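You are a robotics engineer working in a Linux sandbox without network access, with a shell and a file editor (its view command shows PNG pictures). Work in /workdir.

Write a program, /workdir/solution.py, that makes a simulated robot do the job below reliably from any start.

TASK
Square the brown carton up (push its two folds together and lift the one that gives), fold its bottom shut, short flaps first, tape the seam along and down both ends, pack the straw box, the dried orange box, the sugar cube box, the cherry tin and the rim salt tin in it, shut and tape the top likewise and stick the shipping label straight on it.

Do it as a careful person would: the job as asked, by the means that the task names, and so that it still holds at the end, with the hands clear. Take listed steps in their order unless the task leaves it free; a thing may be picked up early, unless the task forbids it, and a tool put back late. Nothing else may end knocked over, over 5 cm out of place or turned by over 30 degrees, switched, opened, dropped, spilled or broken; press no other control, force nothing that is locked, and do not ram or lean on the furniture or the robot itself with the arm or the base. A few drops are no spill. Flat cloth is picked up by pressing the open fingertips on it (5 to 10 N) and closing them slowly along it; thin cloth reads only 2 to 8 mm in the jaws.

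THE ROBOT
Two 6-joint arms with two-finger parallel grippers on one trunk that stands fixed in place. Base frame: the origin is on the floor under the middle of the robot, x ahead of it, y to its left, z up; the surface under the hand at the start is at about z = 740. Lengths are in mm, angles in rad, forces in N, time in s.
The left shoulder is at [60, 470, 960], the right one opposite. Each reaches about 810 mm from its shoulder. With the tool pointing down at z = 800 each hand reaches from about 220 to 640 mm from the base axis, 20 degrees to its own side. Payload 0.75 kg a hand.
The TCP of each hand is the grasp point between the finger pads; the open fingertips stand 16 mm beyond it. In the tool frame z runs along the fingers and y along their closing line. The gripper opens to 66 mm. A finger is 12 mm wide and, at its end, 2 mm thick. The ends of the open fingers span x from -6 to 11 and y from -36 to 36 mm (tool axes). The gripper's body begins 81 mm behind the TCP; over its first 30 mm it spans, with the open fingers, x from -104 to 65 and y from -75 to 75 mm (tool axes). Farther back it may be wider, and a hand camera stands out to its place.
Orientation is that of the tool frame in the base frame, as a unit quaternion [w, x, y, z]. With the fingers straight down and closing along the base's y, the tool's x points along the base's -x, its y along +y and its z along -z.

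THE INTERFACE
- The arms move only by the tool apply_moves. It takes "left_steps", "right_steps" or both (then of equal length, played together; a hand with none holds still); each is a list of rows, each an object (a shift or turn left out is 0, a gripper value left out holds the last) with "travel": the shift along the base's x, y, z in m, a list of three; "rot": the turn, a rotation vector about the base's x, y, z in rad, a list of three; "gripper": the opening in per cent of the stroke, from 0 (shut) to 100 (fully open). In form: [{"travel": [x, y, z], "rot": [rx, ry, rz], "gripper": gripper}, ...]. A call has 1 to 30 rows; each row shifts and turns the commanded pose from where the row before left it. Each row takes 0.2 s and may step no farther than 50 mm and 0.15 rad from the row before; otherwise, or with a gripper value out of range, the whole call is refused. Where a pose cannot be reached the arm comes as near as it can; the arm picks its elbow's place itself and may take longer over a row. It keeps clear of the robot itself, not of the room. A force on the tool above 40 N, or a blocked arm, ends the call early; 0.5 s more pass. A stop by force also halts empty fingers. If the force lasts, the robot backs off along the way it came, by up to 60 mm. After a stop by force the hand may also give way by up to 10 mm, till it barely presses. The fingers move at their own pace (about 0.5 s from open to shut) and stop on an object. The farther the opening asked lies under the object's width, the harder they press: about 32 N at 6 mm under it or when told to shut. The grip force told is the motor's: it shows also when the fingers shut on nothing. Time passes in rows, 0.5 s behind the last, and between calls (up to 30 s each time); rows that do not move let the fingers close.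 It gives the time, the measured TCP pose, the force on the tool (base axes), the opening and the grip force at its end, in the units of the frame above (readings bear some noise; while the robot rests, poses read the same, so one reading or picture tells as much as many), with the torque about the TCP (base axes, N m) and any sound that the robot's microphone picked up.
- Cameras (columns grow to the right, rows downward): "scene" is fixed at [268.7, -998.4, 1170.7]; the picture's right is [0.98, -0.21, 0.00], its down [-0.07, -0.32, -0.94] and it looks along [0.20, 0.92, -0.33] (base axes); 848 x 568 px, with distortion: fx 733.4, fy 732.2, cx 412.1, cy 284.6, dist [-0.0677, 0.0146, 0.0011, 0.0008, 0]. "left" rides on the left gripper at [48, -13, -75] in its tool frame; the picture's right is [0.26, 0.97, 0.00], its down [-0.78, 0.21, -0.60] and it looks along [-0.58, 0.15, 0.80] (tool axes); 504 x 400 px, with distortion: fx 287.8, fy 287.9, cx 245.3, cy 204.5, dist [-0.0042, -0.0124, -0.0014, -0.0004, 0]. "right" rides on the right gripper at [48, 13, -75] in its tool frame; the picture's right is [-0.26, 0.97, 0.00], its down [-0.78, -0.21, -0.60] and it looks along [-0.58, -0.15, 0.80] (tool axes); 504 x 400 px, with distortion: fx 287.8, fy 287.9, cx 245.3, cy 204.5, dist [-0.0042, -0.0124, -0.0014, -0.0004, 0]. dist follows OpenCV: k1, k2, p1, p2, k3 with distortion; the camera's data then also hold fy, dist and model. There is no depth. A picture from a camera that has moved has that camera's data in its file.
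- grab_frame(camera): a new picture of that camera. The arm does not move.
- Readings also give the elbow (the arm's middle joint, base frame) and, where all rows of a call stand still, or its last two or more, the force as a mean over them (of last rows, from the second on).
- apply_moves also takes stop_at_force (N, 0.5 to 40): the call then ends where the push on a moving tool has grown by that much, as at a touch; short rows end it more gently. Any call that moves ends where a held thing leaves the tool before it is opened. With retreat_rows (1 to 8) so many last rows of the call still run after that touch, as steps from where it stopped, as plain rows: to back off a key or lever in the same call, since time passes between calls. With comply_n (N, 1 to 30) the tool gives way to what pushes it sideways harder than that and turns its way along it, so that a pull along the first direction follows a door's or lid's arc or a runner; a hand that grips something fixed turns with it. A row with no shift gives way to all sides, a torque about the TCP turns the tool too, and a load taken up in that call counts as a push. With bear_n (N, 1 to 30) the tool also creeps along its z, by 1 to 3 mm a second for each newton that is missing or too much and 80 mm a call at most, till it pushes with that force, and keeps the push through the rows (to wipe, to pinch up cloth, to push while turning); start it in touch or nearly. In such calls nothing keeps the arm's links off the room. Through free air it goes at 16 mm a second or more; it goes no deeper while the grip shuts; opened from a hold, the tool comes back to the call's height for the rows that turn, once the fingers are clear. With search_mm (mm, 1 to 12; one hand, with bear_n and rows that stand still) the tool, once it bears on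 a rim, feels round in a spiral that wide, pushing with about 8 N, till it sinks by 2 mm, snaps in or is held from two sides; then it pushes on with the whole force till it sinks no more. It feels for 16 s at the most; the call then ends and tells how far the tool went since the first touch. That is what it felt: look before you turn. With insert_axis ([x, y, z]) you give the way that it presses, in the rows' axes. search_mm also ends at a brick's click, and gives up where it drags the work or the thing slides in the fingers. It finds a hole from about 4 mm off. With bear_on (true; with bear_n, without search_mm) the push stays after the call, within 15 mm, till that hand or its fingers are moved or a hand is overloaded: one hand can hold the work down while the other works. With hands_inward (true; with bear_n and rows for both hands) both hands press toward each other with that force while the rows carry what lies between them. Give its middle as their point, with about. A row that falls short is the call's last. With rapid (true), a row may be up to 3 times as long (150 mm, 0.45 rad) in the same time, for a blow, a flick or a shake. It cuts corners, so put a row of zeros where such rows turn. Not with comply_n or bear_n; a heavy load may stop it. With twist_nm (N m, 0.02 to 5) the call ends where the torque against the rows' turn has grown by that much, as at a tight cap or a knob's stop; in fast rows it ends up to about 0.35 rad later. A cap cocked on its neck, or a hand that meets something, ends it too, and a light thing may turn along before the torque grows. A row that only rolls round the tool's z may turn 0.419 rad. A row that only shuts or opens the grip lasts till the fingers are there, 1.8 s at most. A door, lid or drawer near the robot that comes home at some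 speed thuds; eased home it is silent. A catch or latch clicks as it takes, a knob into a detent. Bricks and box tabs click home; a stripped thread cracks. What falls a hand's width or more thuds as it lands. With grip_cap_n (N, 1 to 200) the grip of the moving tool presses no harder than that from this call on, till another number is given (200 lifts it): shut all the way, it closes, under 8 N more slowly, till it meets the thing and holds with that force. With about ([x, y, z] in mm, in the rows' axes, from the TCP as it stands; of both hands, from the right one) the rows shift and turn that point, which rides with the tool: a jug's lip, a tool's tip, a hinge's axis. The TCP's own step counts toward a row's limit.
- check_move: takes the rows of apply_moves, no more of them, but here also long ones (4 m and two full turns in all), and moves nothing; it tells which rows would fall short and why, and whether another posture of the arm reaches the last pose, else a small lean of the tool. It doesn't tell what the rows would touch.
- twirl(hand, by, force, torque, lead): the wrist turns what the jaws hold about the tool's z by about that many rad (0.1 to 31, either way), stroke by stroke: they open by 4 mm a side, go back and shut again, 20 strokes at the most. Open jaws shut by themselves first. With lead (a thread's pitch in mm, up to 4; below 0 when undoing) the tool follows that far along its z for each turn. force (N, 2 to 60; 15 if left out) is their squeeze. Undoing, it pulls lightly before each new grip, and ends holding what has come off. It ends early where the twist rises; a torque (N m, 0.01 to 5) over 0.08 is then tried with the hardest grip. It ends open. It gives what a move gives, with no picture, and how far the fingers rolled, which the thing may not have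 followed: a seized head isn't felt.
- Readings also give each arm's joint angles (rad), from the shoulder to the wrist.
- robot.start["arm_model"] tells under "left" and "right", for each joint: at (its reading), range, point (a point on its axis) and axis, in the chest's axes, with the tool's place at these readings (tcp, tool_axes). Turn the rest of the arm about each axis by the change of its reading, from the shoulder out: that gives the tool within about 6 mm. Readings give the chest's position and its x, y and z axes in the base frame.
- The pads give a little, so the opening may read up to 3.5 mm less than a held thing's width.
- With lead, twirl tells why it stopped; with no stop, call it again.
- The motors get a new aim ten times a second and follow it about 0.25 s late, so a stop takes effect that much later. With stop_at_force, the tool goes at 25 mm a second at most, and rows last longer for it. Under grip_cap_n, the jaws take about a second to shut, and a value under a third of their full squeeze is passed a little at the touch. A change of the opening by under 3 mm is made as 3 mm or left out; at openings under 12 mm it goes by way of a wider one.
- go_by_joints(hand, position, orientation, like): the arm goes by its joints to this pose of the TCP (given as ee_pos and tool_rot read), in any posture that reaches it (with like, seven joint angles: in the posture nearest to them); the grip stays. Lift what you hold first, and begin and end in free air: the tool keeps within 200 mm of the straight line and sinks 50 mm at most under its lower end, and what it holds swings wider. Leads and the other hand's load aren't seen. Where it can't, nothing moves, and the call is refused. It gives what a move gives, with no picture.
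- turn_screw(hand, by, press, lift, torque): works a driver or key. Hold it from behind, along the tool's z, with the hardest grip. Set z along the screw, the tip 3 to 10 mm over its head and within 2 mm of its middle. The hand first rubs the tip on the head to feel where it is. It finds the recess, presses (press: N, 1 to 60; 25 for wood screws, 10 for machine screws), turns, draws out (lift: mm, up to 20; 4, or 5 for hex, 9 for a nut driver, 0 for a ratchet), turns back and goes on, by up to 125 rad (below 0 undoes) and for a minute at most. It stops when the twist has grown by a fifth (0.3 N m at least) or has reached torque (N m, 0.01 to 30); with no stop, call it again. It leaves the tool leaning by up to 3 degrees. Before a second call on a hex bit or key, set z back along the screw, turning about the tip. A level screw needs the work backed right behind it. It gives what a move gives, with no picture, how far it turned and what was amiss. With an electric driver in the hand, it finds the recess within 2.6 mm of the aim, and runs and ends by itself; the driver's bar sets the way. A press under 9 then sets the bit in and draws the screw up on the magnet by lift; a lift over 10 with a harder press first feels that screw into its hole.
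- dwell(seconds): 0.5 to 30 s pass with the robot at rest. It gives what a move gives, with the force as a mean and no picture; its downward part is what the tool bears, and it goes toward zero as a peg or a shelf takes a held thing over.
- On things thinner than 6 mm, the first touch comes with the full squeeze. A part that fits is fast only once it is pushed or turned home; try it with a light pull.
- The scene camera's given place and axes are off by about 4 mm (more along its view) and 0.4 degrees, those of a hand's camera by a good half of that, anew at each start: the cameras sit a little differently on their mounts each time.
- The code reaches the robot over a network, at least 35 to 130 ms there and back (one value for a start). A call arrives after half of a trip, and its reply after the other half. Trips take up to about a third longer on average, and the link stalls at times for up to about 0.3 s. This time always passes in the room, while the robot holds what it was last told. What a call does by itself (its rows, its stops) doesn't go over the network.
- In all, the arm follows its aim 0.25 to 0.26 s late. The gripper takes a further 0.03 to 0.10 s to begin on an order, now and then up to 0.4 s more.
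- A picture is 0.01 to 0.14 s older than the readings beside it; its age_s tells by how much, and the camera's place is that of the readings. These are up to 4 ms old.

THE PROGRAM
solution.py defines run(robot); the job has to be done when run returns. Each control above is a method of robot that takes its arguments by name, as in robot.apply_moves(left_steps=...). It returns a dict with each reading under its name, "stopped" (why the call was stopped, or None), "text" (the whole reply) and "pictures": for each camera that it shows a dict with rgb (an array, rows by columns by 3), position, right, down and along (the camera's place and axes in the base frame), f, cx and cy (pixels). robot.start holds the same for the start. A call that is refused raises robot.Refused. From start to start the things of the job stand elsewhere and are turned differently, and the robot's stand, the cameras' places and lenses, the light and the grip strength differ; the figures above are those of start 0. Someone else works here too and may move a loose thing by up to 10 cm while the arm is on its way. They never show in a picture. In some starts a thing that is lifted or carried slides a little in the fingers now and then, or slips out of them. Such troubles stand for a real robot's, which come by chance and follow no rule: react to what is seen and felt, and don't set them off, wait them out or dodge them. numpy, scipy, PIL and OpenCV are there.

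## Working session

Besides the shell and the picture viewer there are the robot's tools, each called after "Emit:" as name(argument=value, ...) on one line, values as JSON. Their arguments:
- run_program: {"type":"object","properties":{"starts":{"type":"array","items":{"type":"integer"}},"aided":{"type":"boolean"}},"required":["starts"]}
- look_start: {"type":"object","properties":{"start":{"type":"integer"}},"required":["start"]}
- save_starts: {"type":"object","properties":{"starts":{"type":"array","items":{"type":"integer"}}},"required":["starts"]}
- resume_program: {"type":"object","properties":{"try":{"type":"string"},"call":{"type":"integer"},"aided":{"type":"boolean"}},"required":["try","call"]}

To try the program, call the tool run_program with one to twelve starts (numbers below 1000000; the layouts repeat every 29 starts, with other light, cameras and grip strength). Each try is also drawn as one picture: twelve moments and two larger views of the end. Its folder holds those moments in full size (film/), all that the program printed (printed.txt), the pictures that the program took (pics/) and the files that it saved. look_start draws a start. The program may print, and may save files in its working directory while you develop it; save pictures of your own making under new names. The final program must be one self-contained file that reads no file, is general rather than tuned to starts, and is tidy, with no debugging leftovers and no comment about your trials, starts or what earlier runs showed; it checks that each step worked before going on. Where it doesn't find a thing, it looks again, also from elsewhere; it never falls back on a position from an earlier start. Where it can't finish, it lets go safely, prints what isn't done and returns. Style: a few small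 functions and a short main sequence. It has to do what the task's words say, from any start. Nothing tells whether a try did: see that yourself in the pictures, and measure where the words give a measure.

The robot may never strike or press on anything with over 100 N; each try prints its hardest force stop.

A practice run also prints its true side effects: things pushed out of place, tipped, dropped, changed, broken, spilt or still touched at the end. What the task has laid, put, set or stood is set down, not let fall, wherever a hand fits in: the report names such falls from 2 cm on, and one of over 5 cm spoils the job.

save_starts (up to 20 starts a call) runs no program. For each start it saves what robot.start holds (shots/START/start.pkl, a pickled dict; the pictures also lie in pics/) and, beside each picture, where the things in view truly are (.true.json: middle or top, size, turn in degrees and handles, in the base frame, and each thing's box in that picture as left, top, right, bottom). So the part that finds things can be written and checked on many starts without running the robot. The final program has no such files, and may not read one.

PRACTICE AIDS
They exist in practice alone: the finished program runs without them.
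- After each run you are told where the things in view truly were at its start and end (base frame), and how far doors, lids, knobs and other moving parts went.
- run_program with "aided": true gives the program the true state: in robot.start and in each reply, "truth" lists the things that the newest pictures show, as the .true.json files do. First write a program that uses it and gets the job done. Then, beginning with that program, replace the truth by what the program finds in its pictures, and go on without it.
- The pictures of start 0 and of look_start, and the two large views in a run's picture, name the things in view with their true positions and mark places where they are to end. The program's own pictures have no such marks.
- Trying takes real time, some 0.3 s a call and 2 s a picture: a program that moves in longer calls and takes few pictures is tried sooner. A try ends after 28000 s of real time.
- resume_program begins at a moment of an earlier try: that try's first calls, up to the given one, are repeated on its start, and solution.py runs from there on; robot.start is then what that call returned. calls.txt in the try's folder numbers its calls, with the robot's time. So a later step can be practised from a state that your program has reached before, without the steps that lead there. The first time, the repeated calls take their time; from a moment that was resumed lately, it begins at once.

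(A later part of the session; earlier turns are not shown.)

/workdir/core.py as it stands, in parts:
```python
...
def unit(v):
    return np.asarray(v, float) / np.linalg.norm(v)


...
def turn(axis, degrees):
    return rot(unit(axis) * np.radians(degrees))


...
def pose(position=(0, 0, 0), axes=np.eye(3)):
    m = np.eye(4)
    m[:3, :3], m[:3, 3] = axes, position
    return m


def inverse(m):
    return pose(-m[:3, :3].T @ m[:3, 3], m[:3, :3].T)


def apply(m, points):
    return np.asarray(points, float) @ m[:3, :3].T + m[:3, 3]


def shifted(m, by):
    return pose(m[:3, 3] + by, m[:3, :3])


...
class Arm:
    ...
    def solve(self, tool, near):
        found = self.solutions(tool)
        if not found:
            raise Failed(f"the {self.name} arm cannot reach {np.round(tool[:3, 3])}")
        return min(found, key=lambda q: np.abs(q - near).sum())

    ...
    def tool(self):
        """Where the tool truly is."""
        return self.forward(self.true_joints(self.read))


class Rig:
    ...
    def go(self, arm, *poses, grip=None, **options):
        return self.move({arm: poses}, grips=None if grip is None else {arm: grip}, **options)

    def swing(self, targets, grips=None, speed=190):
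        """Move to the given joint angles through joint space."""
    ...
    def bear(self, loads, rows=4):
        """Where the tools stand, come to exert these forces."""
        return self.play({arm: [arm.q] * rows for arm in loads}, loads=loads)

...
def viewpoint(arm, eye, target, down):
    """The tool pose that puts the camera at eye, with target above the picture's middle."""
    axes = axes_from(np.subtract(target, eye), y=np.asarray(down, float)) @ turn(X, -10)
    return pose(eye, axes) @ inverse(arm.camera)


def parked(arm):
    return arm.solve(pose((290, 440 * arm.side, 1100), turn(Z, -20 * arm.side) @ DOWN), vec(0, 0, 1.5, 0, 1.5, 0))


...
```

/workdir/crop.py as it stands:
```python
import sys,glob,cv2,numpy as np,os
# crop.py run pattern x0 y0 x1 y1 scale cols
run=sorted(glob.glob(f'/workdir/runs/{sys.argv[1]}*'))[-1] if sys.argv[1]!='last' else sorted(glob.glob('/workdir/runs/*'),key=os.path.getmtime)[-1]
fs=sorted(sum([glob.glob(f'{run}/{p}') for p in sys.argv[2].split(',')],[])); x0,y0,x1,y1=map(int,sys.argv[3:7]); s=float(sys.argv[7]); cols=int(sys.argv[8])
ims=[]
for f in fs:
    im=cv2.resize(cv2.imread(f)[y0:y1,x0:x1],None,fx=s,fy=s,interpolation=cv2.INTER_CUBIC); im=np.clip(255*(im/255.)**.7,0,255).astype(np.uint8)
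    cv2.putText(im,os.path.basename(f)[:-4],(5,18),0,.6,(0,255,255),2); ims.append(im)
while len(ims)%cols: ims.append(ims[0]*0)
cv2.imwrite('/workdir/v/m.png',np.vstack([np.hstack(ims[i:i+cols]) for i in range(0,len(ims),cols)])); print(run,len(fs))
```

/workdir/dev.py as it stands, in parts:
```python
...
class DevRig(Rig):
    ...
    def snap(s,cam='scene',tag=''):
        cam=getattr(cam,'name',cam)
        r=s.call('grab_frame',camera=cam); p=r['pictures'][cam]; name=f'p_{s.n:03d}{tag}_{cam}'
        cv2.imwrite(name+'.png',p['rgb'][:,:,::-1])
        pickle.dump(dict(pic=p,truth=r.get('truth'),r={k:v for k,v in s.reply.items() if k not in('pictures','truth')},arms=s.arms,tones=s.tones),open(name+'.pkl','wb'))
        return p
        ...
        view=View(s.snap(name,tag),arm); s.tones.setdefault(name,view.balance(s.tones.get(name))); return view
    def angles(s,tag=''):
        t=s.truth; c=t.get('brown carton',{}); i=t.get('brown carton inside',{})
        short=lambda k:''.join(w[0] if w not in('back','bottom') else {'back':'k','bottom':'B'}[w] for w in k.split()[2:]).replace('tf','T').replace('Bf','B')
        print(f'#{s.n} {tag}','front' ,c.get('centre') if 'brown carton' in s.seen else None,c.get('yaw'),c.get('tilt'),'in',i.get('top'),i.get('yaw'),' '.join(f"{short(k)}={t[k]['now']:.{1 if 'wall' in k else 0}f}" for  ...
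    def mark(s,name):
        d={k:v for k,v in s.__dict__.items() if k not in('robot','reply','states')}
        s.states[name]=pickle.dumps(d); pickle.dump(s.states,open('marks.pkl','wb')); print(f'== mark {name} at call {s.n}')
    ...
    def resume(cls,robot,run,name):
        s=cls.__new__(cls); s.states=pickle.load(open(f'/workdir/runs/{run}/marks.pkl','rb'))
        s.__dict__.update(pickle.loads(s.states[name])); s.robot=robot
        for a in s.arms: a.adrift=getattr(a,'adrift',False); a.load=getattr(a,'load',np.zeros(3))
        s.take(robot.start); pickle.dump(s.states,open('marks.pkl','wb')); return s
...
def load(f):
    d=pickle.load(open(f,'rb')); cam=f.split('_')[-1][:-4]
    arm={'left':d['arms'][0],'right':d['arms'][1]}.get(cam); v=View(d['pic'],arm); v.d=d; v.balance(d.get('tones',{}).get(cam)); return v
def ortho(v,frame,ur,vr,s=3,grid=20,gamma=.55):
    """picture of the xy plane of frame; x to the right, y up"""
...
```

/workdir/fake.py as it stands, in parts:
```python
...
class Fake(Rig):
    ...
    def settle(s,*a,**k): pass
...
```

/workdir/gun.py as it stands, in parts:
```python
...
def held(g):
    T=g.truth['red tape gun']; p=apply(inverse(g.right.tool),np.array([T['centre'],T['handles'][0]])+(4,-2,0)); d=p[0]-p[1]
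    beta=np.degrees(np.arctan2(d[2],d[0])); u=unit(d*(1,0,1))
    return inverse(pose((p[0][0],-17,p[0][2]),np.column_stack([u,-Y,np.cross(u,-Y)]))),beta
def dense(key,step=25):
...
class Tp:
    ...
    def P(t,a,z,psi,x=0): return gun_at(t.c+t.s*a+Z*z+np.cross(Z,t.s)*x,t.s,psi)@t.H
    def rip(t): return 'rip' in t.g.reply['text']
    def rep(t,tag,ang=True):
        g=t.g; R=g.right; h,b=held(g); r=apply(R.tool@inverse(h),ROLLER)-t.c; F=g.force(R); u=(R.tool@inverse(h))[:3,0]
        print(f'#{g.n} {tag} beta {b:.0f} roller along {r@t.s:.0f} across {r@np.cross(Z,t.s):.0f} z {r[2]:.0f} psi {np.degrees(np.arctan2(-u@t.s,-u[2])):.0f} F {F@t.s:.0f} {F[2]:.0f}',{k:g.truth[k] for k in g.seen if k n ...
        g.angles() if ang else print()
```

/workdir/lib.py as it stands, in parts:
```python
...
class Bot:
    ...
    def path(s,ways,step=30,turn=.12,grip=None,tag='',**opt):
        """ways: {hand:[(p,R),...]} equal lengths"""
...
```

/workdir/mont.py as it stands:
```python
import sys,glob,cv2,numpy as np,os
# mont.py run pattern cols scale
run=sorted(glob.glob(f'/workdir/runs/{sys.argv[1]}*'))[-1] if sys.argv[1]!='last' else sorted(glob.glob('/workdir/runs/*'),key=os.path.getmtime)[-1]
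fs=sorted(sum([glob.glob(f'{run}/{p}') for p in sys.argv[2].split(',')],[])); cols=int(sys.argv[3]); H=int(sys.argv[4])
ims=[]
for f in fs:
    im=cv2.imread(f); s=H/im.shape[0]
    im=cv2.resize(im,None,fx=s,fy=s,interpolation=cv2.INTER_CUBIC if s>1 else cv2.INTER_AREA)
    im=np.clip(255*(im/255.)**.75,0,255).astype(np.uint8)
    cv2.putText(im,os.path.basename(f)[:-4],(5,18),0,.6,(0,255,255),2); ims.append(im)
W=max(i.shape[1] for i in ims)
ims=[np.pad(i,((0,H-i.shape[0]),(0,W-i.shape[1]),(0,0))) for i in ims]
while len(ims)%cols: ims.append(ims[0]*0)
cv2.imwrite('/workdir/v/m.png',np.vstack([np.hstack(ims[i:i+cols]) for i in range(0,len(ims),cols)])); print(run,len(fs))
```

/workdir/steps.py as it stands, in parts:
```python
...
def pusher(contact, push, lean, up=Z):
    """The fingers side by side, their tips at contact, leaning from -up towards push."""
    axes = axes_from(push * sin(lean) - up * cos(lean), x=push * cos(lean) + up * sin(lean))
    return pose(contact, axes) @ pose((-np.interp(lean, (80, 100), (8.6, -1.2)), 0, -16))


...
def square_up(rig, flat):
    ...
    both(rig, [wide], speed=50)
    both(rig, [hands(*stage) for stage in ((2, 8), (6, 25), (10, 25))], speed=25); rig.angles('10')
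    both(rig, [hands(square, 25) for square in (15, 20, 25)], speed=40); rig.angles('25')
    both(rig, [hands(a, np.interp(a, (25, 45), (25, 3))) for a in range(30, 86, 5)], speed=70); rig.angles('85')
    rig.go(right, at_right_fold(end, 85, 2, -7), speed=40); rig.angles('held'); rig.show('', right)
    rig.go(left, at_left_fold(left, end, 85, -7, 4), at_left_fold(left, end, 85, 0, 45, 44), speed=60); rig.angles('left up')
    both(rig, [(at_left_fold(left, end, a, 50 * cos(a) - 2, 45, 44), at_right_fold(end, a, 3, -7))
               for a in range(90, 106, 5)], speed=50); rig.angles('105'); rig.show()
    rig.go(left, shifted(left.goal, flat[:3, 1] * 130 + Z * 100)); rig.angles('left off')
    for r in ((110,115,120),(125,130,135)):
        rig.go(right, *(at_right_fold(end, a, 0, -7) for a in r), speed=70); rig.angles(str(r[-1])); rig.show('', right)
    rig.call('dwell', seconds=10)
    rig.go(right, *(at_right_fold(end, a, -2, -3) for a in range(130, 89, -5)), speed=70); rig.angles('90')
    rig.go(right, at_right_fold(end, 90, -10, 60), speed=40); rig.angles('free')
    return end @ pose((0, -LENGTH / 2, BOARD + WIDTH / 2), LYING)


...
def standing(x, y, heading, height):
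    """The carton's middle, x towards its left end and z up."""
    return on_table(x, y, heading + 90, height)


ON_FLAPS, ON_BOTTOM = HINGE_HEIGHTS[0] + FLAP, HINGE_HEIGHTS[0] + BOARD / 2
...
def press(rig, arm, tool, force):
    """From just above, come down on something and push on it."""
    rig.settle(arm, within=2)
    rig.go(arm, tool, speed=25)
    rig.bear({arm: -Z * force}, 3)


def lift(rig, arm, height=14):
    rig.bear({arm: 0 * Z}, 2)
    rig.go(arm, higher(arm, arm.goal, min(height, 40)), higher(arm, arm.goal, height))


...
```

View /workdir/v/m.png

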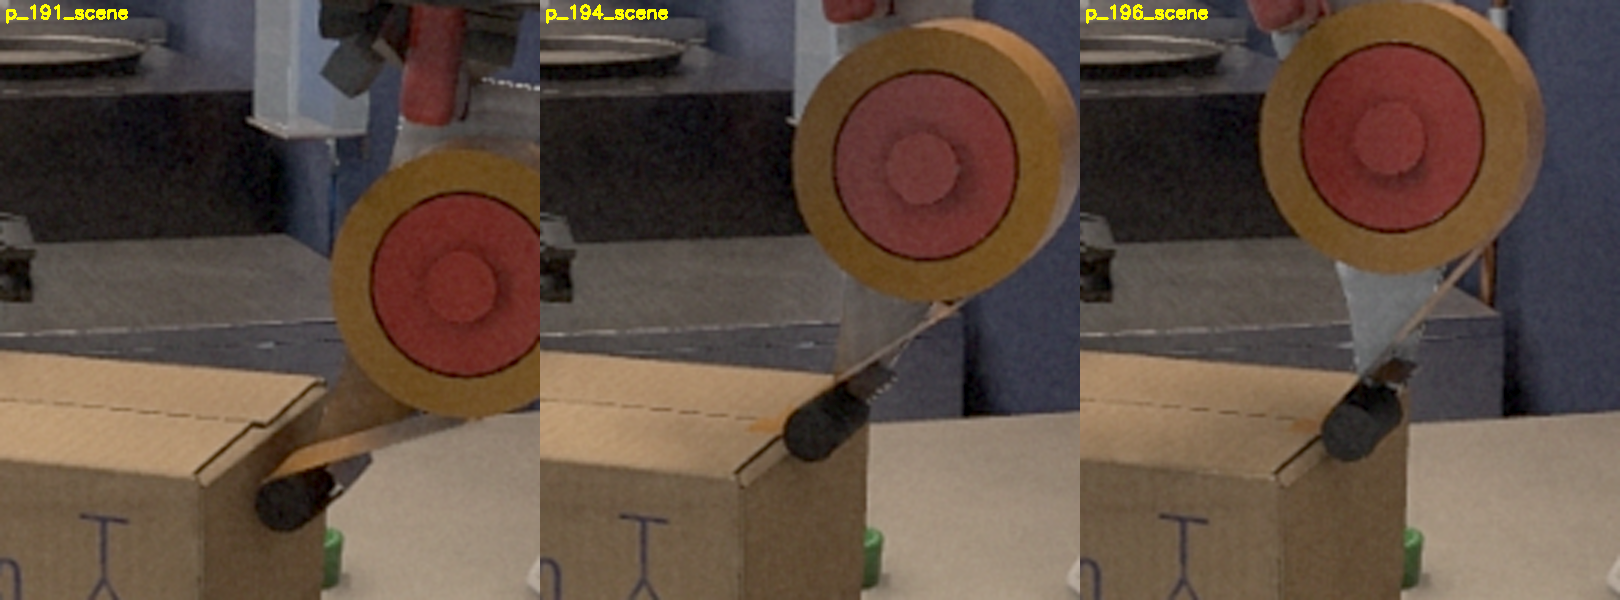

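```bash
cd /workdir; python - <<'E'
s=open('gun.py').read()
s=s.replace("return 'rip' in t.g.reply['text']","return 'heard: rip' in t.g.reply['text']")
s=s.replace('''    beta=np.degrees(np.arctan2(d[2],d[0])); u=unit(d*(1,0,1))
    return inverse(pose((p[0][0],-17,p[0][2]),np.column_stack([u,-Y,np.cross(u,-Y)]))),beta''','''    beta=np.degrees(np.arctan2(d[2],d[0])); w=unit(np.cross(d,-Y)); u=turn(w,-np.degrees(np.arctan2(17,93.5)))@unit(d)
    return inverse(pose(p[0],np.column_stack([u,np.cross(w,u),w]))),beta''')
open('gun.py','w').write(s)
s=open('dev.py').read()
s=s.replace("    def angles(s,tag=''):","    def angles(s,tag=''):\n        import io,contextlib\n        b=io.StringIO()\n        with contextlib.redirect_stdout(b): s._angles('')\n        l=b.getvalue().split(' ',1)[1].strip(); print(f'#{s.n} {tag}',l if l!=getattr(s,'_last','') else '='); s._last=l\n    def _angles(s,tag=''):")
open('dev.py','w').write(s)
E
cat > solution.py <<'E'
import sys; sys.path.insert(0,'/workdir')
from gun import *
def run(robot):
    g=DevRig.resume(robot,'071_start0','start'); L,R=g.arms; t=Tp(g,(429.5,-52,930),57); P=t.P; s=t.s
    g.bear({L:-Z*12})
    for psi,f in ((-8,9),(-20,5),(-30,5),(-42,5),(-42,9)):
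        g.go(R,P(-150,-50,psi)); g.settle(R)
        g.go(R,P(-136,-50,psi),speed=30); g.bear({R:s*f}); t.rep(f'press {psi} {f}')
        g.go(R,P(-136,-20,psi),speed=40); ok=t.rip(); t.rep('up'); g.snap()
        if ok: break
        g.bear({R:s*0})
    g.go(R,P(-136,0,psi),speed=40); t.rep('edge')
    g.go(R,P(-133,12,psi),P(-122,16,-15),P(-105,14,0),speed=40,loads={R:Z*2}); t.rep('top'); g.snap()
    g.go(R,P(-60,12,10),speed=40,loads={R:-Z*2}); t.rep('-60'); g.snap(); g.mark('top')
E
```

```text
(no output)
```

Emit:
resume_program(try="071_start0", call=184, aided=true)

```text
start 0: the program ran to its end; ended at 366 s after 14 calls; force stops 0; side effects: kit carton back bottom is still touched; kit carton front bottom is still touched; kit gun is still touched; picture: runs/073_start0/film.png
truly, at the start (base frame, mm): brown carton middle [475.0, 35.0, 742.0], turned -90.0 degrees; straw box middle [310.0, 156.0, 753.0], turned -89.0 degrees; brown carton inside top [430.0, 35.0, 828.0], turned -90.0 degrees; dried orange box middle [402.0, 339.0, 757.0], turned -90.0 degrees; sugar cube box middle [507.0, 465.0, 755.0], turned -127.0 degrees; cherry tin middle [587.0, 300.0, 760.0], turned 159.0 degrees; rim salt tin middle [646.0, 207.0, 754.0], turned -94.0 degrees; shipping label middle [565.0, -505.0, 815.0], turned -90.0 degrees; brown carton left bottom flap middle [385.0, 70.0, 749.0], turned to 0.0 degrees (shut 90.0, open 0.0); brown carton left wall middle [475.0, 70.0, 749.0], turned to 2.0 degrees (shut 90.0, open 0.0); brown carton front bottom flap middle [381.0, 35.0, 742.0], turned to 0.0 degrees (shut 90.0, open 0.0); brown carton back bottom flap middle [381.0, -135.0, 752.0], turned to 0.0 degrees (shut 90.0, open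 0.0); brown carton right bottom flap middle [385.0, -170.0, 745.0], turned to -0.0 degrees (shut 90.0, open 0.0); brown carton left top flap middle [565.0, 70.0, 749.0], turned to 0.0 degrees (shut 90.0, open 0.0); brown carton back wall middle [475.0, -135.0, 752.0], turned to 178.0 degrees (shut 90.0, open 0.0); brown carton front top flap middle [569.0, 35.0, 742.0], turned to 0.0 degrees (shut 90.0, open 0.0)
truly, at the end (base frame, mm): brown carton middle [376.0, -121.0, 876.0], turned -33.0 degrees; brown carton inside top [423.0, -48.0, 921.0], turned -33.0 degrees; rim salt tin middle [646.0, 207.0, 754.0], turned -94.0 degrees; shipping label middle [565.0, -505.0, 815.0], turned -90.0 degrees; brown carton left bottom flap middle [359.0, -9.0, 923.0], turned to 90.0 degrees (shut 90.0, open 0.0); brown carton front bottom flap middle [399.0, -85.0, 927.0], turned to 90.3 degrees (shut 90.0, open 0.0); brown carton back bottom flap middle [452.0, -15.0, 927.0], turned to 90.1 degrees (shut 90.0, open 0.0); red tape gun middle [498.0, -97.0, 1089.0], turned -33.0 degrees; brown carton left wall middle [323.0, 16.0, 876.0], turned to 87.7 degrees (shut 90.0, open 0.0); brown carton right bottom flap middle [493.0, -91.0, 923.0], turned to 90.2 degrees (shut 90.0, open 0.0); brown carton left top flap middle [323.0, 16.0, 786.0], turned to -0.0 degrees (shut 90.0, open 0.0); brown carton front top flap middle [378.0, -119.0, 783.0], turned to 3.8 degrees (shut 90.0, open 0.0); brown carton right wall middle [528.0, -116.0, 876.0], turned to 87.7 degrees (shut 90.0, open 0.0); brown carton right top flap middle [528.0, -116.0, 786.0], turned to 0.0 degrees (shut 90.0, open 0.0)
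truly, parts that move: brown carton left bottom flap turns from 90 (shut) to 0 (open) degrees: 0 at the start, 0 to 90 on the way, 90 at the end; brown carton left wall turns from 90 (shut) to 0 (open) degrees: 2 at the start, 2 to 87.7 on the way, 87.7 at the end; brown carton front bottom flap turns from 90 (shut) to 0 (open) degrees: 0 at the start, 0 to 90.3 on the way, 90.3 at the end; brown carton back bottom flap turns from 90 (shut) to 0 (open) degrees: 0 at the start, 0 to 90.1 on the way, 90.1 at the end; brown carton right bottom flap turns from 90 (shut) to 0 (open) degrees: -0 at the start, -0 to 90.2 on the way, 90.2 at the end; brown carton left top flap turns from 90 (shut) to 0 (open) degrees: 0 at the start, 0 to 0 on the way, -0 at the end; brown carton back wall turns from 90 (shut) to 0 (open) degrees: 178 at the start, 178 to 178 on the way, 178 at the end; brown carton front top flap turns from 90 (shut) to 0 (open) degrees: 0 at the start, 0 to 3.9 on the way, 3.8 at the end
  #191 >> ['heard: rip']
#191 press -8 9 beta 31 roller along -138 across -1 z -55 psi -5 F -12 -5  #191  front [376.0, -121.0, 876.0] -33.0 90 in [423.0, -48.0, 921.0] -33.0 kB=90 fB=90 fT=4 lB=90 lw=87.7 rB=90 rw=87.7
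  #192 >> ['heard: rip']
#192 up beta 31 roller along -137 across -1 z -25 psi -5 F -5 -10  #192  =
#194 edge beta 31 roller along -136 across -3 z -1 psi -5 F -3 -8  #194  =
  #195 >> ['heard: rip']
#195 top beta 32 roller along -108 across -3 z 12 psi 0 F -9 1  #195  =
  #197 >> ['heard: rip']
#197 -60 beta 31 roller along -63 across 1 z 10 psi 11 F -6 3  #197  =
== mark top at call 198
```

```bash
cd /workdir; python crop.py last 'p_*scene.png' 380 150 540 290 3.3 3
```

```text
/workdir/runs/073_start0 3
```

View /workdir/v/m.png

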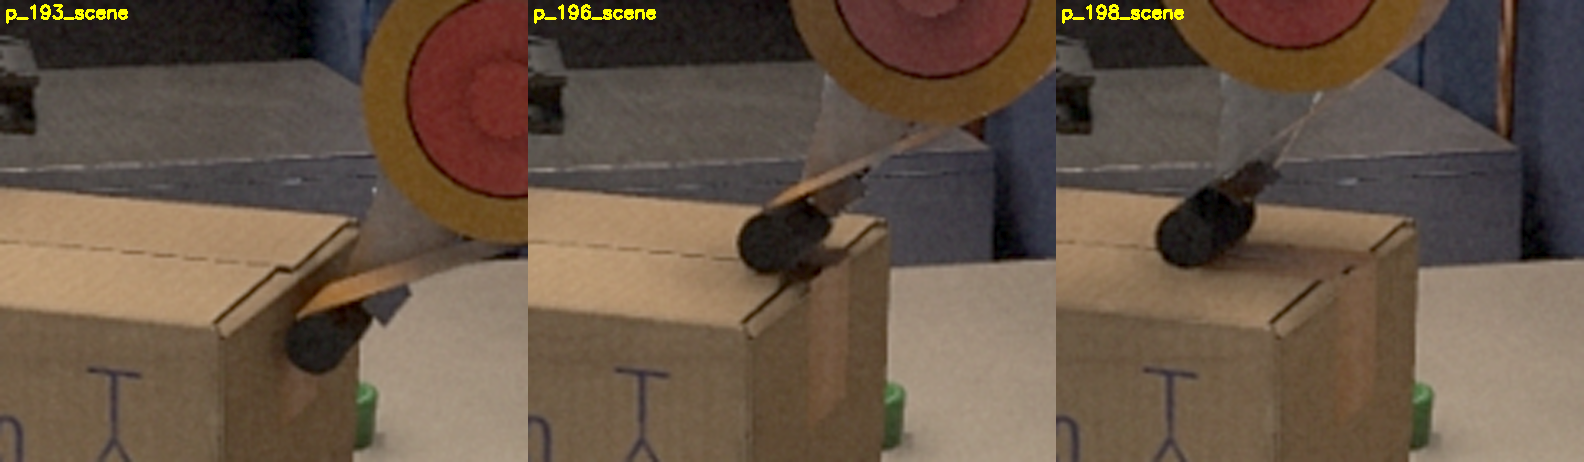

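```bash
cd /workdir
cat > solution.py <<'E'
import sys; sys.path.insert(0,'/workdir')
from gun import *
def run(robot):
    g=DevRig.resume(robot,'073_start0','top'); L,R=g.arms; t=Tp(g,(429.5,-52,930),57); P=t.P; s=t.s
    C=standing(429.5,-52,57,ON_FLAPS)
    lift(g,L); t.rep('left off')
    side=pusher(apply(C,(20,-55,ON_BOTTOM)),turn(Z,30)@C[:3,1],66)
    g.go(L,shifted(side,Z*14)); press(g,L,side,10); t.rep('aside'); g.snap(L)
    g.go(R,P(0,12,20),speed=50,loads={R:-Z*3}); t.rep('0'); g.snap(); g.snap(L)
    g.go(R,P(60,12,32),speed=50); t.rep('60')
    g.go(R,P(115,12,45),speed=50); t.rep('115'); g.snap(); g.mark('end')
    g.go(R,P(130,10,47),P(136,0,50),speed=40,loads={R:-s*3}); t.rep('edge')
    g.go(R,P(136,-15,50),speed=40,loads={R:-s*9}); t.rep('wall')
    g.go(R,P(136,-55,50),speed=40); t.rep('down'); g.snap(); g.mark('down')
    for psi in (40,30,20,10):
        g.go(R,P(138,-55,psi),speed=50,loads={R:-s*3}); t.rep(f'tilt {psi}')
    g.snap()
    g.go(R,P(165,-55,10),speed=50,loads={R:s*0}); t.rep('away'); g.snap()
    g.go(R,P(165,40,10),speed=50); t.rep('up'); g.snap()
E
```

```text
(no output)
```

Emit:
resume_program(try="073_start0", call=198, aided=true)

```text
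start 0: the program ran to its end; ended at 397 s after 26 calls; force stops 0; side effects: kit carton back bottom is still touched; kit gun is still touched; picture: runs/074_start0/film.png
truly, at the start (base frame, mm): brown carton middle [475.0, 35.0, 742.0], turned -90.0 degrees; straw box middle [310.0, 156.0, 753.0], turned -89.0 degrees; brown carton inside top [430.0, 35.0, 828.0], turned -90.0 degrees; dried orange box middle [402.0, 339.0, 757.0], turned -90.0 degrees; sugar cube box middle [507.0, 465.0, 755.0], turned -127.0 degrees; cherry tin middle [587.0, 300.0, 760.0], turned 159.0 degrees; rim salt tin middle [646.0, 207.0, 754.0], turned -94.0 degrees; shipping label middle [565.0, -505.0, 815.0], turned -90.0 degrees; brown carton left bottom flap middle [385.0, 70.0, 749.0], turned to 0.0 degrees (shut 90.0, open 0.0); brown carton left wall middle [475.0, 70.0, 749.0], turned to 2.0 degrees (shut 90.0, open 0.0); brown carton front bottom flap middle [381.0, 35.0, 742.0], turned to 0.0 degrees (shut 90.0, open 0.0); brown carton back bottom flap middle [381.0, -135.0, 752.0], turned to 0.0 degrees (shut 90.0, open 0.0); brown carton right bottom flap middle [385.0, -170.0, 745.0], turned to -0.0 degrees (shut 90.0, open 0.0); brown carton left top flap middle [565.0, 70.0, 749.0], turned to 0.0 degrees (shut 90.0, open 0.0); brown carton back wall middle [475.0, -135.0, 752.0], turned to 178.0 degrees (shut 90.0, open 0.0); brown carton front top flap middle [569.0, 35.0, 742.0], turned to 0.0 degrees (shut 90.0, open 0.0)
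truly, at the end (base frame, mm): brown carton middle [377.0, -121.0, 876.0], turned -33.0 degrees; brown carton inside top [423.0, -48.0, 921.0], turned -33.0 degrees; rim salt tin middle [646.0, 207.0, 754.0], turned -94.0 degrees; shipping label middle [565.0, -505.0, 815.0], turned -90.0 degrees; brown carton back bottom flap middle [452.0, -15.0, 927.0], turned to 90.3 degrees (shut 90.0, open 0.0); brown carton back wall middle [475.0, 21.0, 876.0], turned to 92.3 degrees (shut 90.0, open 0.0); red tape gun middle [301.0, 27.0, 1109.0], turned -76.0 degrees; brown carton left bottom flap middle [359.0, -9.0, 923.0], turned to 90.0 degrees (shut 90.0, open 0.0); brown carton front bottom flap middle [400.0, -85.0, 927.0], turned to 90.2 degrees (shut 90.0, open 0.0); brown carton right bottom flap middle [493.0, -91.0, 923.0], turned to 90.0 degrees (shut 90.0, open 0.0); brown carton left wall middle [323.0, 16.0, 876.0], turned to 87.7 degrees (shut 90.0, open 0.0); brown carton back top flap middle [475.0, 21.0, 783.0], turned to 0.7 degrees (shut 90.0, open 0.0); brown carton right wall middle [529.0, -116.0, 876.0], turned to 87.7 degrees (shut 90.0, open 0.0); brown carton left top flap middle [323.0, 16.0, 786.0], turned to -0.0 degrees (shut 90.0, open 0.0); brown carton front top flap middle [378.0, -119.0, 783.0], turned to 3.5 degrees (shut 90.0, open 0.0); brown carton right top flap middle [529.0, -116.0, 786.0], turned to 0.0 degrees (shut 90.0, open 0.0)
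truly, parts that move: brown carton left bottom flap turns from 90 (shut) to 0 (open) degrees: 0 at the start, 0 to 90 on the way, 90 at the end; brown carton left wall turns from 90 (shut) to 0 (open) degrees: 2 at the start, 2 to 87.7 on the way, 87.7 at the end; brown carton front bottom flap turns from 90 (shut) to 0 (open) degrees: 0 at the start, 0 to 90.3 on the way, 90.2 at the end; brown carton back bottom flap turns from 90 (shut) to 0 (open) degrees: 0 at the start, 0 to 90.3 on the way, 90.3 at the end; brown carton right bottom flap turns from 90 (shut) to 0 (open) degrees: -0 at the start, -0 to 90.2 on the way, 90 at the end; brown carton left top flap turns from 90 (shut) to 0 (open) degrees: 0 at the start, 0 to 0 on the way, -0 at the end; brown carton back wall turns from 90 (shut) to 0 (open) degrees: 178 at the start, 92.3 to 178 on the way, 92.3 at the end; brown carton front top flap turns from 90 (shut) to 0 (open) degrees: 0 at the start, 0 to 5.5 on the way, 3.5 at the end
#200 left off beta 31 roller along -63 across 1 z 10 psi 11 F -4 2  #200  =
#204 aside beta 31 roller along -62 across 1 z 10 psi 11 F -3 2  #204  =
  #206 >> ['heard: rip, rip']
#206 0 beta 31 roller along -2 across -2 z 10 psi 20 F -1 2  #206  =
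  #209 >> ['heard: rip, rip']
#209 60 beta 31 roller along 53 across -2 z 11 psi 33 F -4 -2  #209  front [377.0, -121.0, 876.0] -33.0 90 in [423.0, -48.0, 921.0] -33.0 kB=90 kT=1 fB=90 fT=3 lB=90 lw=87.7 rB=90 rw=87.7
  #210 >> ['heard: rip, rip']
#210 115 beta 31 roller along 110 across 2 z 10 psi 46 F -7 -2  #210  =
== mark end at call 211
#212 edge beta 31 roller along 134 across 0 z -7 psi 48 F -6 -4  #212  front [377.0, -121.0, 876.0] -33.0 90 in [424.0, -47.0, 921.0] -33.0 kB=90 kT=1 fB=90 fT=3 lB=90 lw=87.7 rB=90 rw=87.7
  #213 >> ['heard: rip']
#213 wall beta 30 roller along 135 across -3 z -9 psi 48 F 6 7  #213  front [377.0, -120.0, 876.0] -33.0 90 in [424.0, -47.0, 921.0] -33.0 kB=90 kT=2 fB=90 fT=2 lB=90 lw=87.7 rB=90 rw=87.7
#214 down beta 26 roller along 134 across 2 z -10 psi 54 F 17 19  #214  front [376.0, -122.0, 876.0] -33.0 90 in [423.0, -49.0, 921.0] -33.0 kB=90 fB=90 fT=4 lB=90 lw=87.7 rB=90 rw=87.7
== mark down at call 215
#216 tilt 40 beta 26 roller along 135 across 3 z -8 psi 44 F 13 14  #216  front [375.0, -124.0, 876.0] -33.0 90 in [422.0, -51.0, 921.0] -33.0 kB=90 kT=-1 fB=90 fT=6 lB=90 lw=87.7 rB=90 rw=87.7
#217 tilt 30 beta 26 roller along 133 across 3 z -5 psi 34 F 9 16  #217  front [375.0, -123.0, 876.0] -33.0 90 in [422.0, -50.0, 921.0] -33.0 kB=90 fB=90 fT=5 lB=90 lw=87.7 rB=90 rw=87.7
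#218 tilt 20 beta 25 roller along 133 across 3 z -3 psi 22 F 8 19  #218  =
  #219 >> ['heard: rip, snap']
#219 tilt 10 beta 25 roller along 148 across 9 z -25 psi 6 F 1 -3  #219  front [376.0, -122.0, 876.0] -33.0 90 in [423.0, -49.0, 921.0] -33.0 kB=90 fB=90 fT=4 lB=90 lw=87.7 rB=90 rw=87.7
#221 away beta 25 roller along 176 across 17 z -54 psi 7 F -2 -4  #221  =
#223 up beta 25 roller along 178 across 20 z 32 psi 7 F 0 -9  #223  front [377.0, -121.0, 876.0] -33.0 90 in [423.0, -48.0, 921.0] -33.0 kB=90 fB=90 fT=4 lB=90 lw=87.7 rB=90 rw=87.7
```

```bash
cd /workdir; python crop.py last 'p_21[15]*scene.png,p_220*scene.png' 180 70 400 270 2.5 3; cp v/m.png v/a.png; python mont.py last 'p_*left.png,p_224*' 3 400; cat > vs.py <<'E'
import cv2,numpy as np
a=cv2.imread('/workdir/v/a.png'); b=cv2.imread('/workdir/v/m.png'); W=max(a.shape[1],b.shape[1])
cv2.imwrite('/workdir/v/m.png',np.vstack([np.pad(i,((0,0),(0,W-i.shape[1]),(0,0))) for i in (a,b)]))
E
python vs.py
```

```text
/workdir/runs/074_start0 3Traceback (most recent call last):
  File "/workdir/mont.py", line 7, in <module>
    im=cv2.imread(f); s=H/im.shape[0]
                          ^^^^^^^^
AttributeError: 'NoneType' object has no attribute 'shape'
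```

View /workdir/v/m.png

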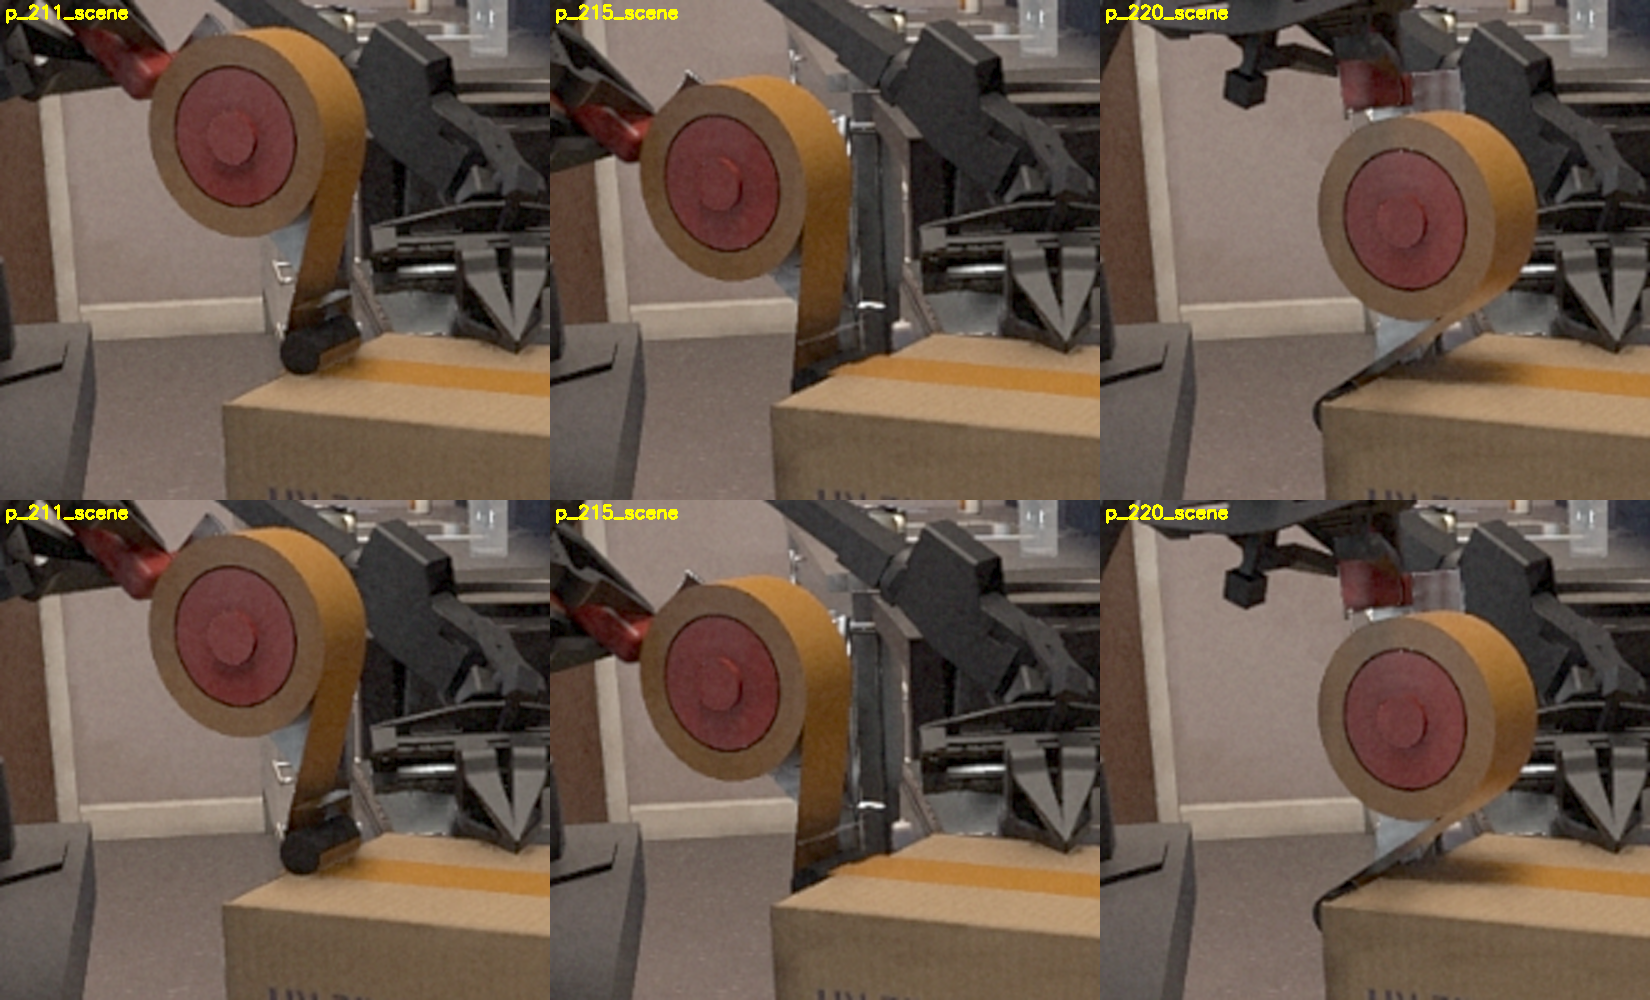

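```bash
cd /workdir; python - <<'E'
import cv2,numpy as np,glob
f=cv2.imread('runs/074_start0/film.png'); print(f.shape)
cv2.imwrite('v/m.png',f[int(f.shape[0]*.58):])
print(glob.glob('runs/02[2-5]*/p_*.png')[:30]); 
E
```

```text
(1000, 1280, 3)
['runs/023_start0/p_069_left.png', 'runs/023_start0/p_070_scene.png', 'runs/023_start0/p_073_scene.png', 'runs/023_start0/p_053_scene.png', 'runs/023_start0/p_072_left.png', 'runs/023_start0/p_051_scene.png', 'runs/023_start0/p_056_scene.png', 'runs/023_start0/p_065_left.png', 'runs/025_start0/p_068_left.png', 'runs/025_start0/p_070_left.png', 'runs/025_start0/p_071_scene.png', 'runs/025_start0/p_066_left.png', 'runs/024_start0/p_068_left.png', 'runs/024_start0/p_071_left.png', 'runs/024_start0/p_062_left.png', 'runs/024_start0/p_065_left.png', 'runs/022_start0/p_061_right.png', 'runs/022_start0/p_048_right.png', 'runs/022_start0/p_056_right.png', 'runs/022_start0/p_052_right.png', 'runs/022_start0/p_065_right.png']
```

View /workdir/v/m.png

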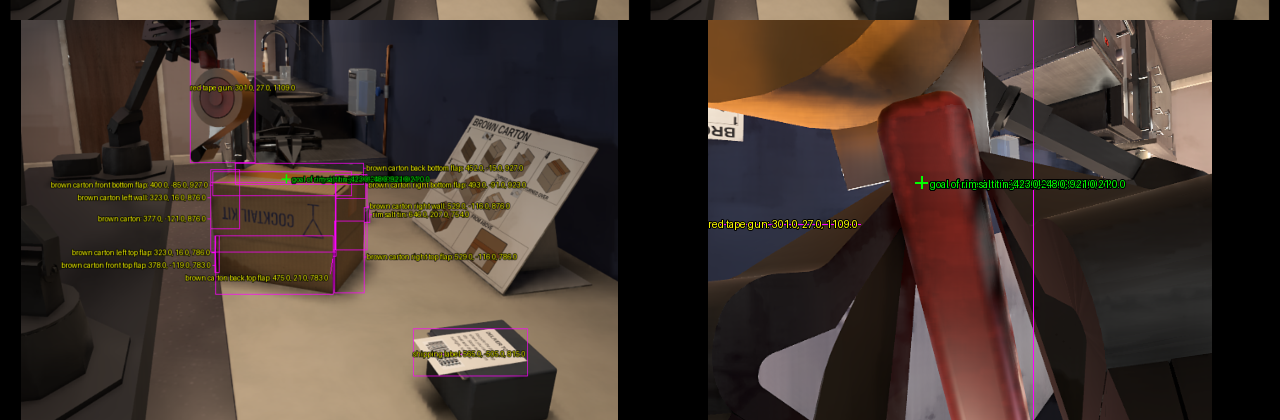

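```bash
cd /workdir; python - <<'E'
from gun import *
ims=[]
for f in ('048','052','056','061','065'):
    d=pickle.load(open(f'runs/022_start0/p_{f}_right.pkl','rb')); v=load(f'runs/022_start0/p_{f}_right.pkl')
    G=pose((518,-365,769),turn(Z,5)); print(f,np.round(apply(inverse(G),v.pose[:3,3])))
    ims.append(ortho(v,G@pose((0,0,22)),(70,170),(-80,20),s=4,grid=10))
# side view while hanging
v=load('runs/074_start0/p_224_scene.pkl') if os.path.exists('runs/074_start0/p_224_scene.pkl') else None
v2=load('runs/071_start0/p_184_scene.pkl')
class g: pass
for v in (v2,):
    g.truth={t['name']:t for t in v.d['truth']}; g.right=v.d['arms'][1]; H,b=held(g); G=g.right.tool@inverse(H)
    ims.append(ortho(v,G@pose((0,0,25)),(70,170),(-80,20),s=4,grid=10))
cv2.imwrite('v/m.png',np.vstack([np.hstack(ims[:3]),np.hstack(ims[3:])]))
E
```

```text
048 [ 23.  -3. 259.]
052 [114.   2. 158.]
056 [113.   2. 158.]
061 [-71. -11. 207.]
065 [ 59. 188. 110.]
```

View /workdir/v/m.png

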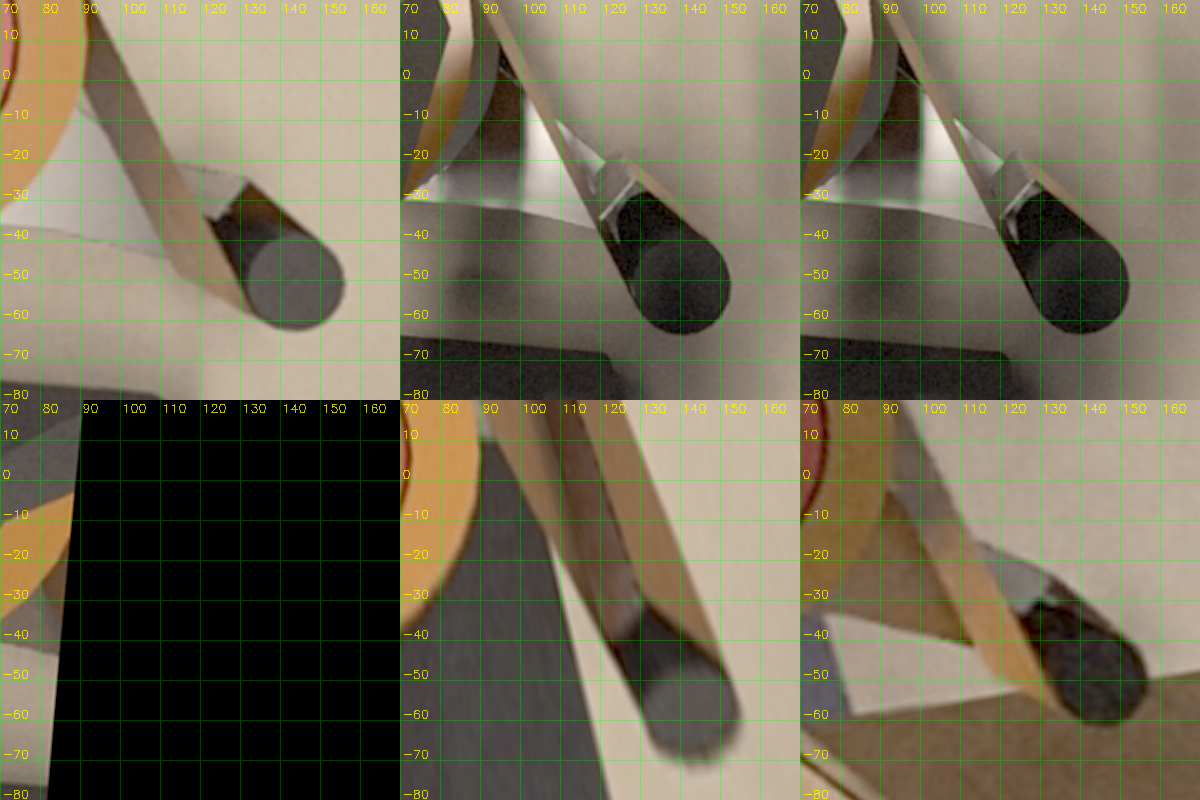

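```bash
cd /workdir
cat > solution.py <<'E'
import sys; sys.path.insert(0,'/workdir')
from gun import *
def run(robot):
    g=DevRig.resume(robot,'074_start0','end'); L,R=g.arms; t=Tp(g,(429.5,-52,930),57); P=t.P; s=t.s
    g.go(R,P(132,12,46),P(142,4,47),speed=40,loads={R:Z*2}); t.rep('edge')
    g.go(R,P(143,-25,47),speed=40); t.rep('wall')
    g.go(R,P(143,-55,47),speed=40); t.rep('down'); g.snap(); g.mark('down')
    g.go(R,P(136,-55,47),speed=30); t.rep('touch')
    g.bear({R:-s*9}); t.rep('press'); g.mark('press')
    for psi in (40,33,26,19,12):
        g.go(R,P(136+max(0,40-psi)*.4,-55,psi),speed=50); t.rep(f'tilt {psi}')
        if 'snap' in g.reply['text']: break
    g.snap()
    g.go(R,P(165,-55,psi),speed=50,loads={R:s*0}); t.rep('away')
    g.go(R,P(165,60,10),P(0,90,10),speed=90); t.rep('up'); g.snap()
    lift(g,L,100); c=t.c+s*124-Z*30
    g.swing({L:L.solve(viewpoint(L,c+s*130+Z*190+vec(40,60,0),c,-Z),parked(L))},{L:66}); g.snap(L)
E
```

```text
(no output)
```

Emit:
resume_program(try="074_start0", call=211, aided=true)

```text
start 0: the program ran to its end; ended at 402 s after 15 calls; force stops 0; side effects: kit gun is still touched; picture: runs/075_start0/film.png
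truly, at the start (base frame, mm): brown carton middle [475.0, 35.0, 742.0], turned -90.0 degrees; straw box middle [310.0, 156.0, 753.0], turned -89.0 degrees; brown carton inside top [430.0, 35.0, 828.0], turned -90.0 degrees; dried orange box middle [402.0, 339.0, 757.0], turned -90.0 degrees; sugar cube box middle [507.0, 465.0, 755.0], turned -127.0 degrees; cherry tin middle [587.0, 300.0, 760.0], turned 159.0 degrees; rim salt tin middle [646.0, 207.0, 754.0], turned -94.0 degrees; shipping label middle [565.0, -505.0, 815.0], turned -90.0 degrees; brown carton left bottom flap middle [385.0, 70.0, 749.0], turned to 0.0 degrees (shut 90.0, open 0.0); brown carton left wall middle [475.0, 70.0, 749.0], turned to 2.0 degrees (shut 90.0, open 0.0); brown carton front bottom flap middle [381.0, 35.0, 742.0], turned to 0.0 degrees (shut 90.0, open 0.0); brown carton back bottom flap middle [381.0, -135.0, 752.0], turned to 0.0 degrees (shut 90.0, open 0.0); brown carton right bottom flap middle [385.0, -170.0, 745.0], turned to -0.0 degrees (shut 90.0, open 0.0); brown carton left top flap middle [565.0, 70.0, 749.0], turned to 0.0 degrees (shut 90.0, open 0.0); brown carton back wall middle [475.0, -135.0, 752.0], turned to 178.0 degrees (shut 90.0, open 0.0); brown carton front top flap middle [569.0, 35.0, 742.0], turned to 0.0 degrees (shut 90.0, open 0.0)
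truly, at the end (base frame, mm): brown carton middle [377.0, -121.0, 876.0], turned -33.0 degrees; straw box middle [310.0, 156.0, 753.0], turned -89.0 degrees; brown carton inside top [424.0, -47.0, 921.0], turned -33.0 degrees; rim salt tin middle [646.0, 207.0, 754.0], turned -94.0 degrees; shipping label middle [565.0, -505.0, 815.0], turned -90.0 degrees; red tape gun middle [445.0, -62.0, 1165.0], turned -29.0 degrees; brown carton left bottom flap middle [359.0, -8.0, 923.0], turned to 90.0 degrees (shut 90.0, open 0.0); brown carton left wall middle [324.0, 17.0, 876.0], turned to 87.7 degrees (shut 90.0, open 0.0); brown carton back bottom flap middle [453.0, -14.0, 927.0], turned to 90.3 degrees (shut 90.0, open 0.0); brown carton front bottom flap middle [400.0, -84.0, 927.0], turned to 90.2 degrees (shut 90.0, open 0.0); brown carton left top flap middle [324.0, 17.0, 787.0], turned to -0.0 degrees (shut 90.0, open 0.0); brown carton back wall middle [476.0, 22.0, 876.0], turned to 92.3 degrees (shut 90.0, open 0.0); brown carton right bottom flap middle [493.0, -90.0, 923.0], turned to 90.0 degrees (shut 90.0, open 0.0); brown carton back top flap middle [475.0, 21.0, 783.0], turned to 1.2 degrees (shut 90.0, open 0.0); brown carton front top flap middle [378.0, -119.0, 783.0], turned to 2.0 degrees (shut 90.0, open 0.0); brown carton right wall middle [529.0, -115.0, 876.0], turned to 87.7 degrees (shut 90.0, open 0.0)
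truly, parts that move: brown carton left bottom flap turns from 90 (shut) to 0 (open) degrees: 0 at the start, 0 to 90 on the way, 90 at the end; brown carton left wall turns from 90 (shut) to 0 (open) degrees: 2 at the start, 2 to 87.7 on the way, 87.7 at the end; brown carton front bottom flap turns from 90 (shut) to 0 (open) degrees: 0 at the start, 0 to 90.3 on the way, 90.2 at the end; brown carton back bottom flap turns from 90 (shut) to 0 (open) degrees: 0 at the start, 0 to 90.3 on the way, 90.3 at the end; brown carton right bottom flap turns from 90 (shut) to 0 (open) degrees: -0 at the start, -0 to 90.2 on the way, 90 at the end; brown carton left top flap turns from 90 (shut) to 0 (open) degrees: 0 at the start, 0 to 0 on the way, -0 at the end; brown carton back wall turns from 90 (shut) to 0 (open) degrees: 178 at the start, 92.3 to 178 on the way, 92.3 at the end; brown carton front top flap turns from 90 (shut) to 0 (open) degrees: 0 at the start, 0 to 3.8 on the way, 2 at the end
#212 edge beta 31 roller along 148 across -3 z 1 psi 45 F -9 -7  #212  front [377.0, -121.0, 876.0] -33.0 90 in [424.0, -47.0, 921.0] -33.0 kB=90 kT=1 fB=90 fT=3 lB=90 lw=87.7 rB=90 rw=87.7
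#213 wall beta 31 roller along 149 across -2 z -28 psi 45 F 1 -0  #213  =
#214 down beta 31 roller along 149 across -2 z -56 psi 45 F 1 -1  #214  =
== mark down at call 215
#216 touch beta 31 roller along 140 across -4 z -60 psi 46 F 9 -5  #216  =
#217 press beta 31 roller along 134 across -2 z -65 psi 44 F 9 -6  #217  =
== mark press at call 217
  #218 >> ['heard: snap']
#218 tilt 40 beta 32 roller along 139 across -2 z -63 psi 36 F 11 -3  #218  =
#220 away beta 31 roller along 175 across -1 z -64 psi 37 F -7 -5  #220  =
#221 up beta 32 roller along 9 across -2 z 88 psi 8 F 2 -13  #221  =
```

```bash
cd /workdir; python mont.py last 'p_*left.png,p_222*.png' 2 560
```

```text
/workdir/runs/075_start0 2
```

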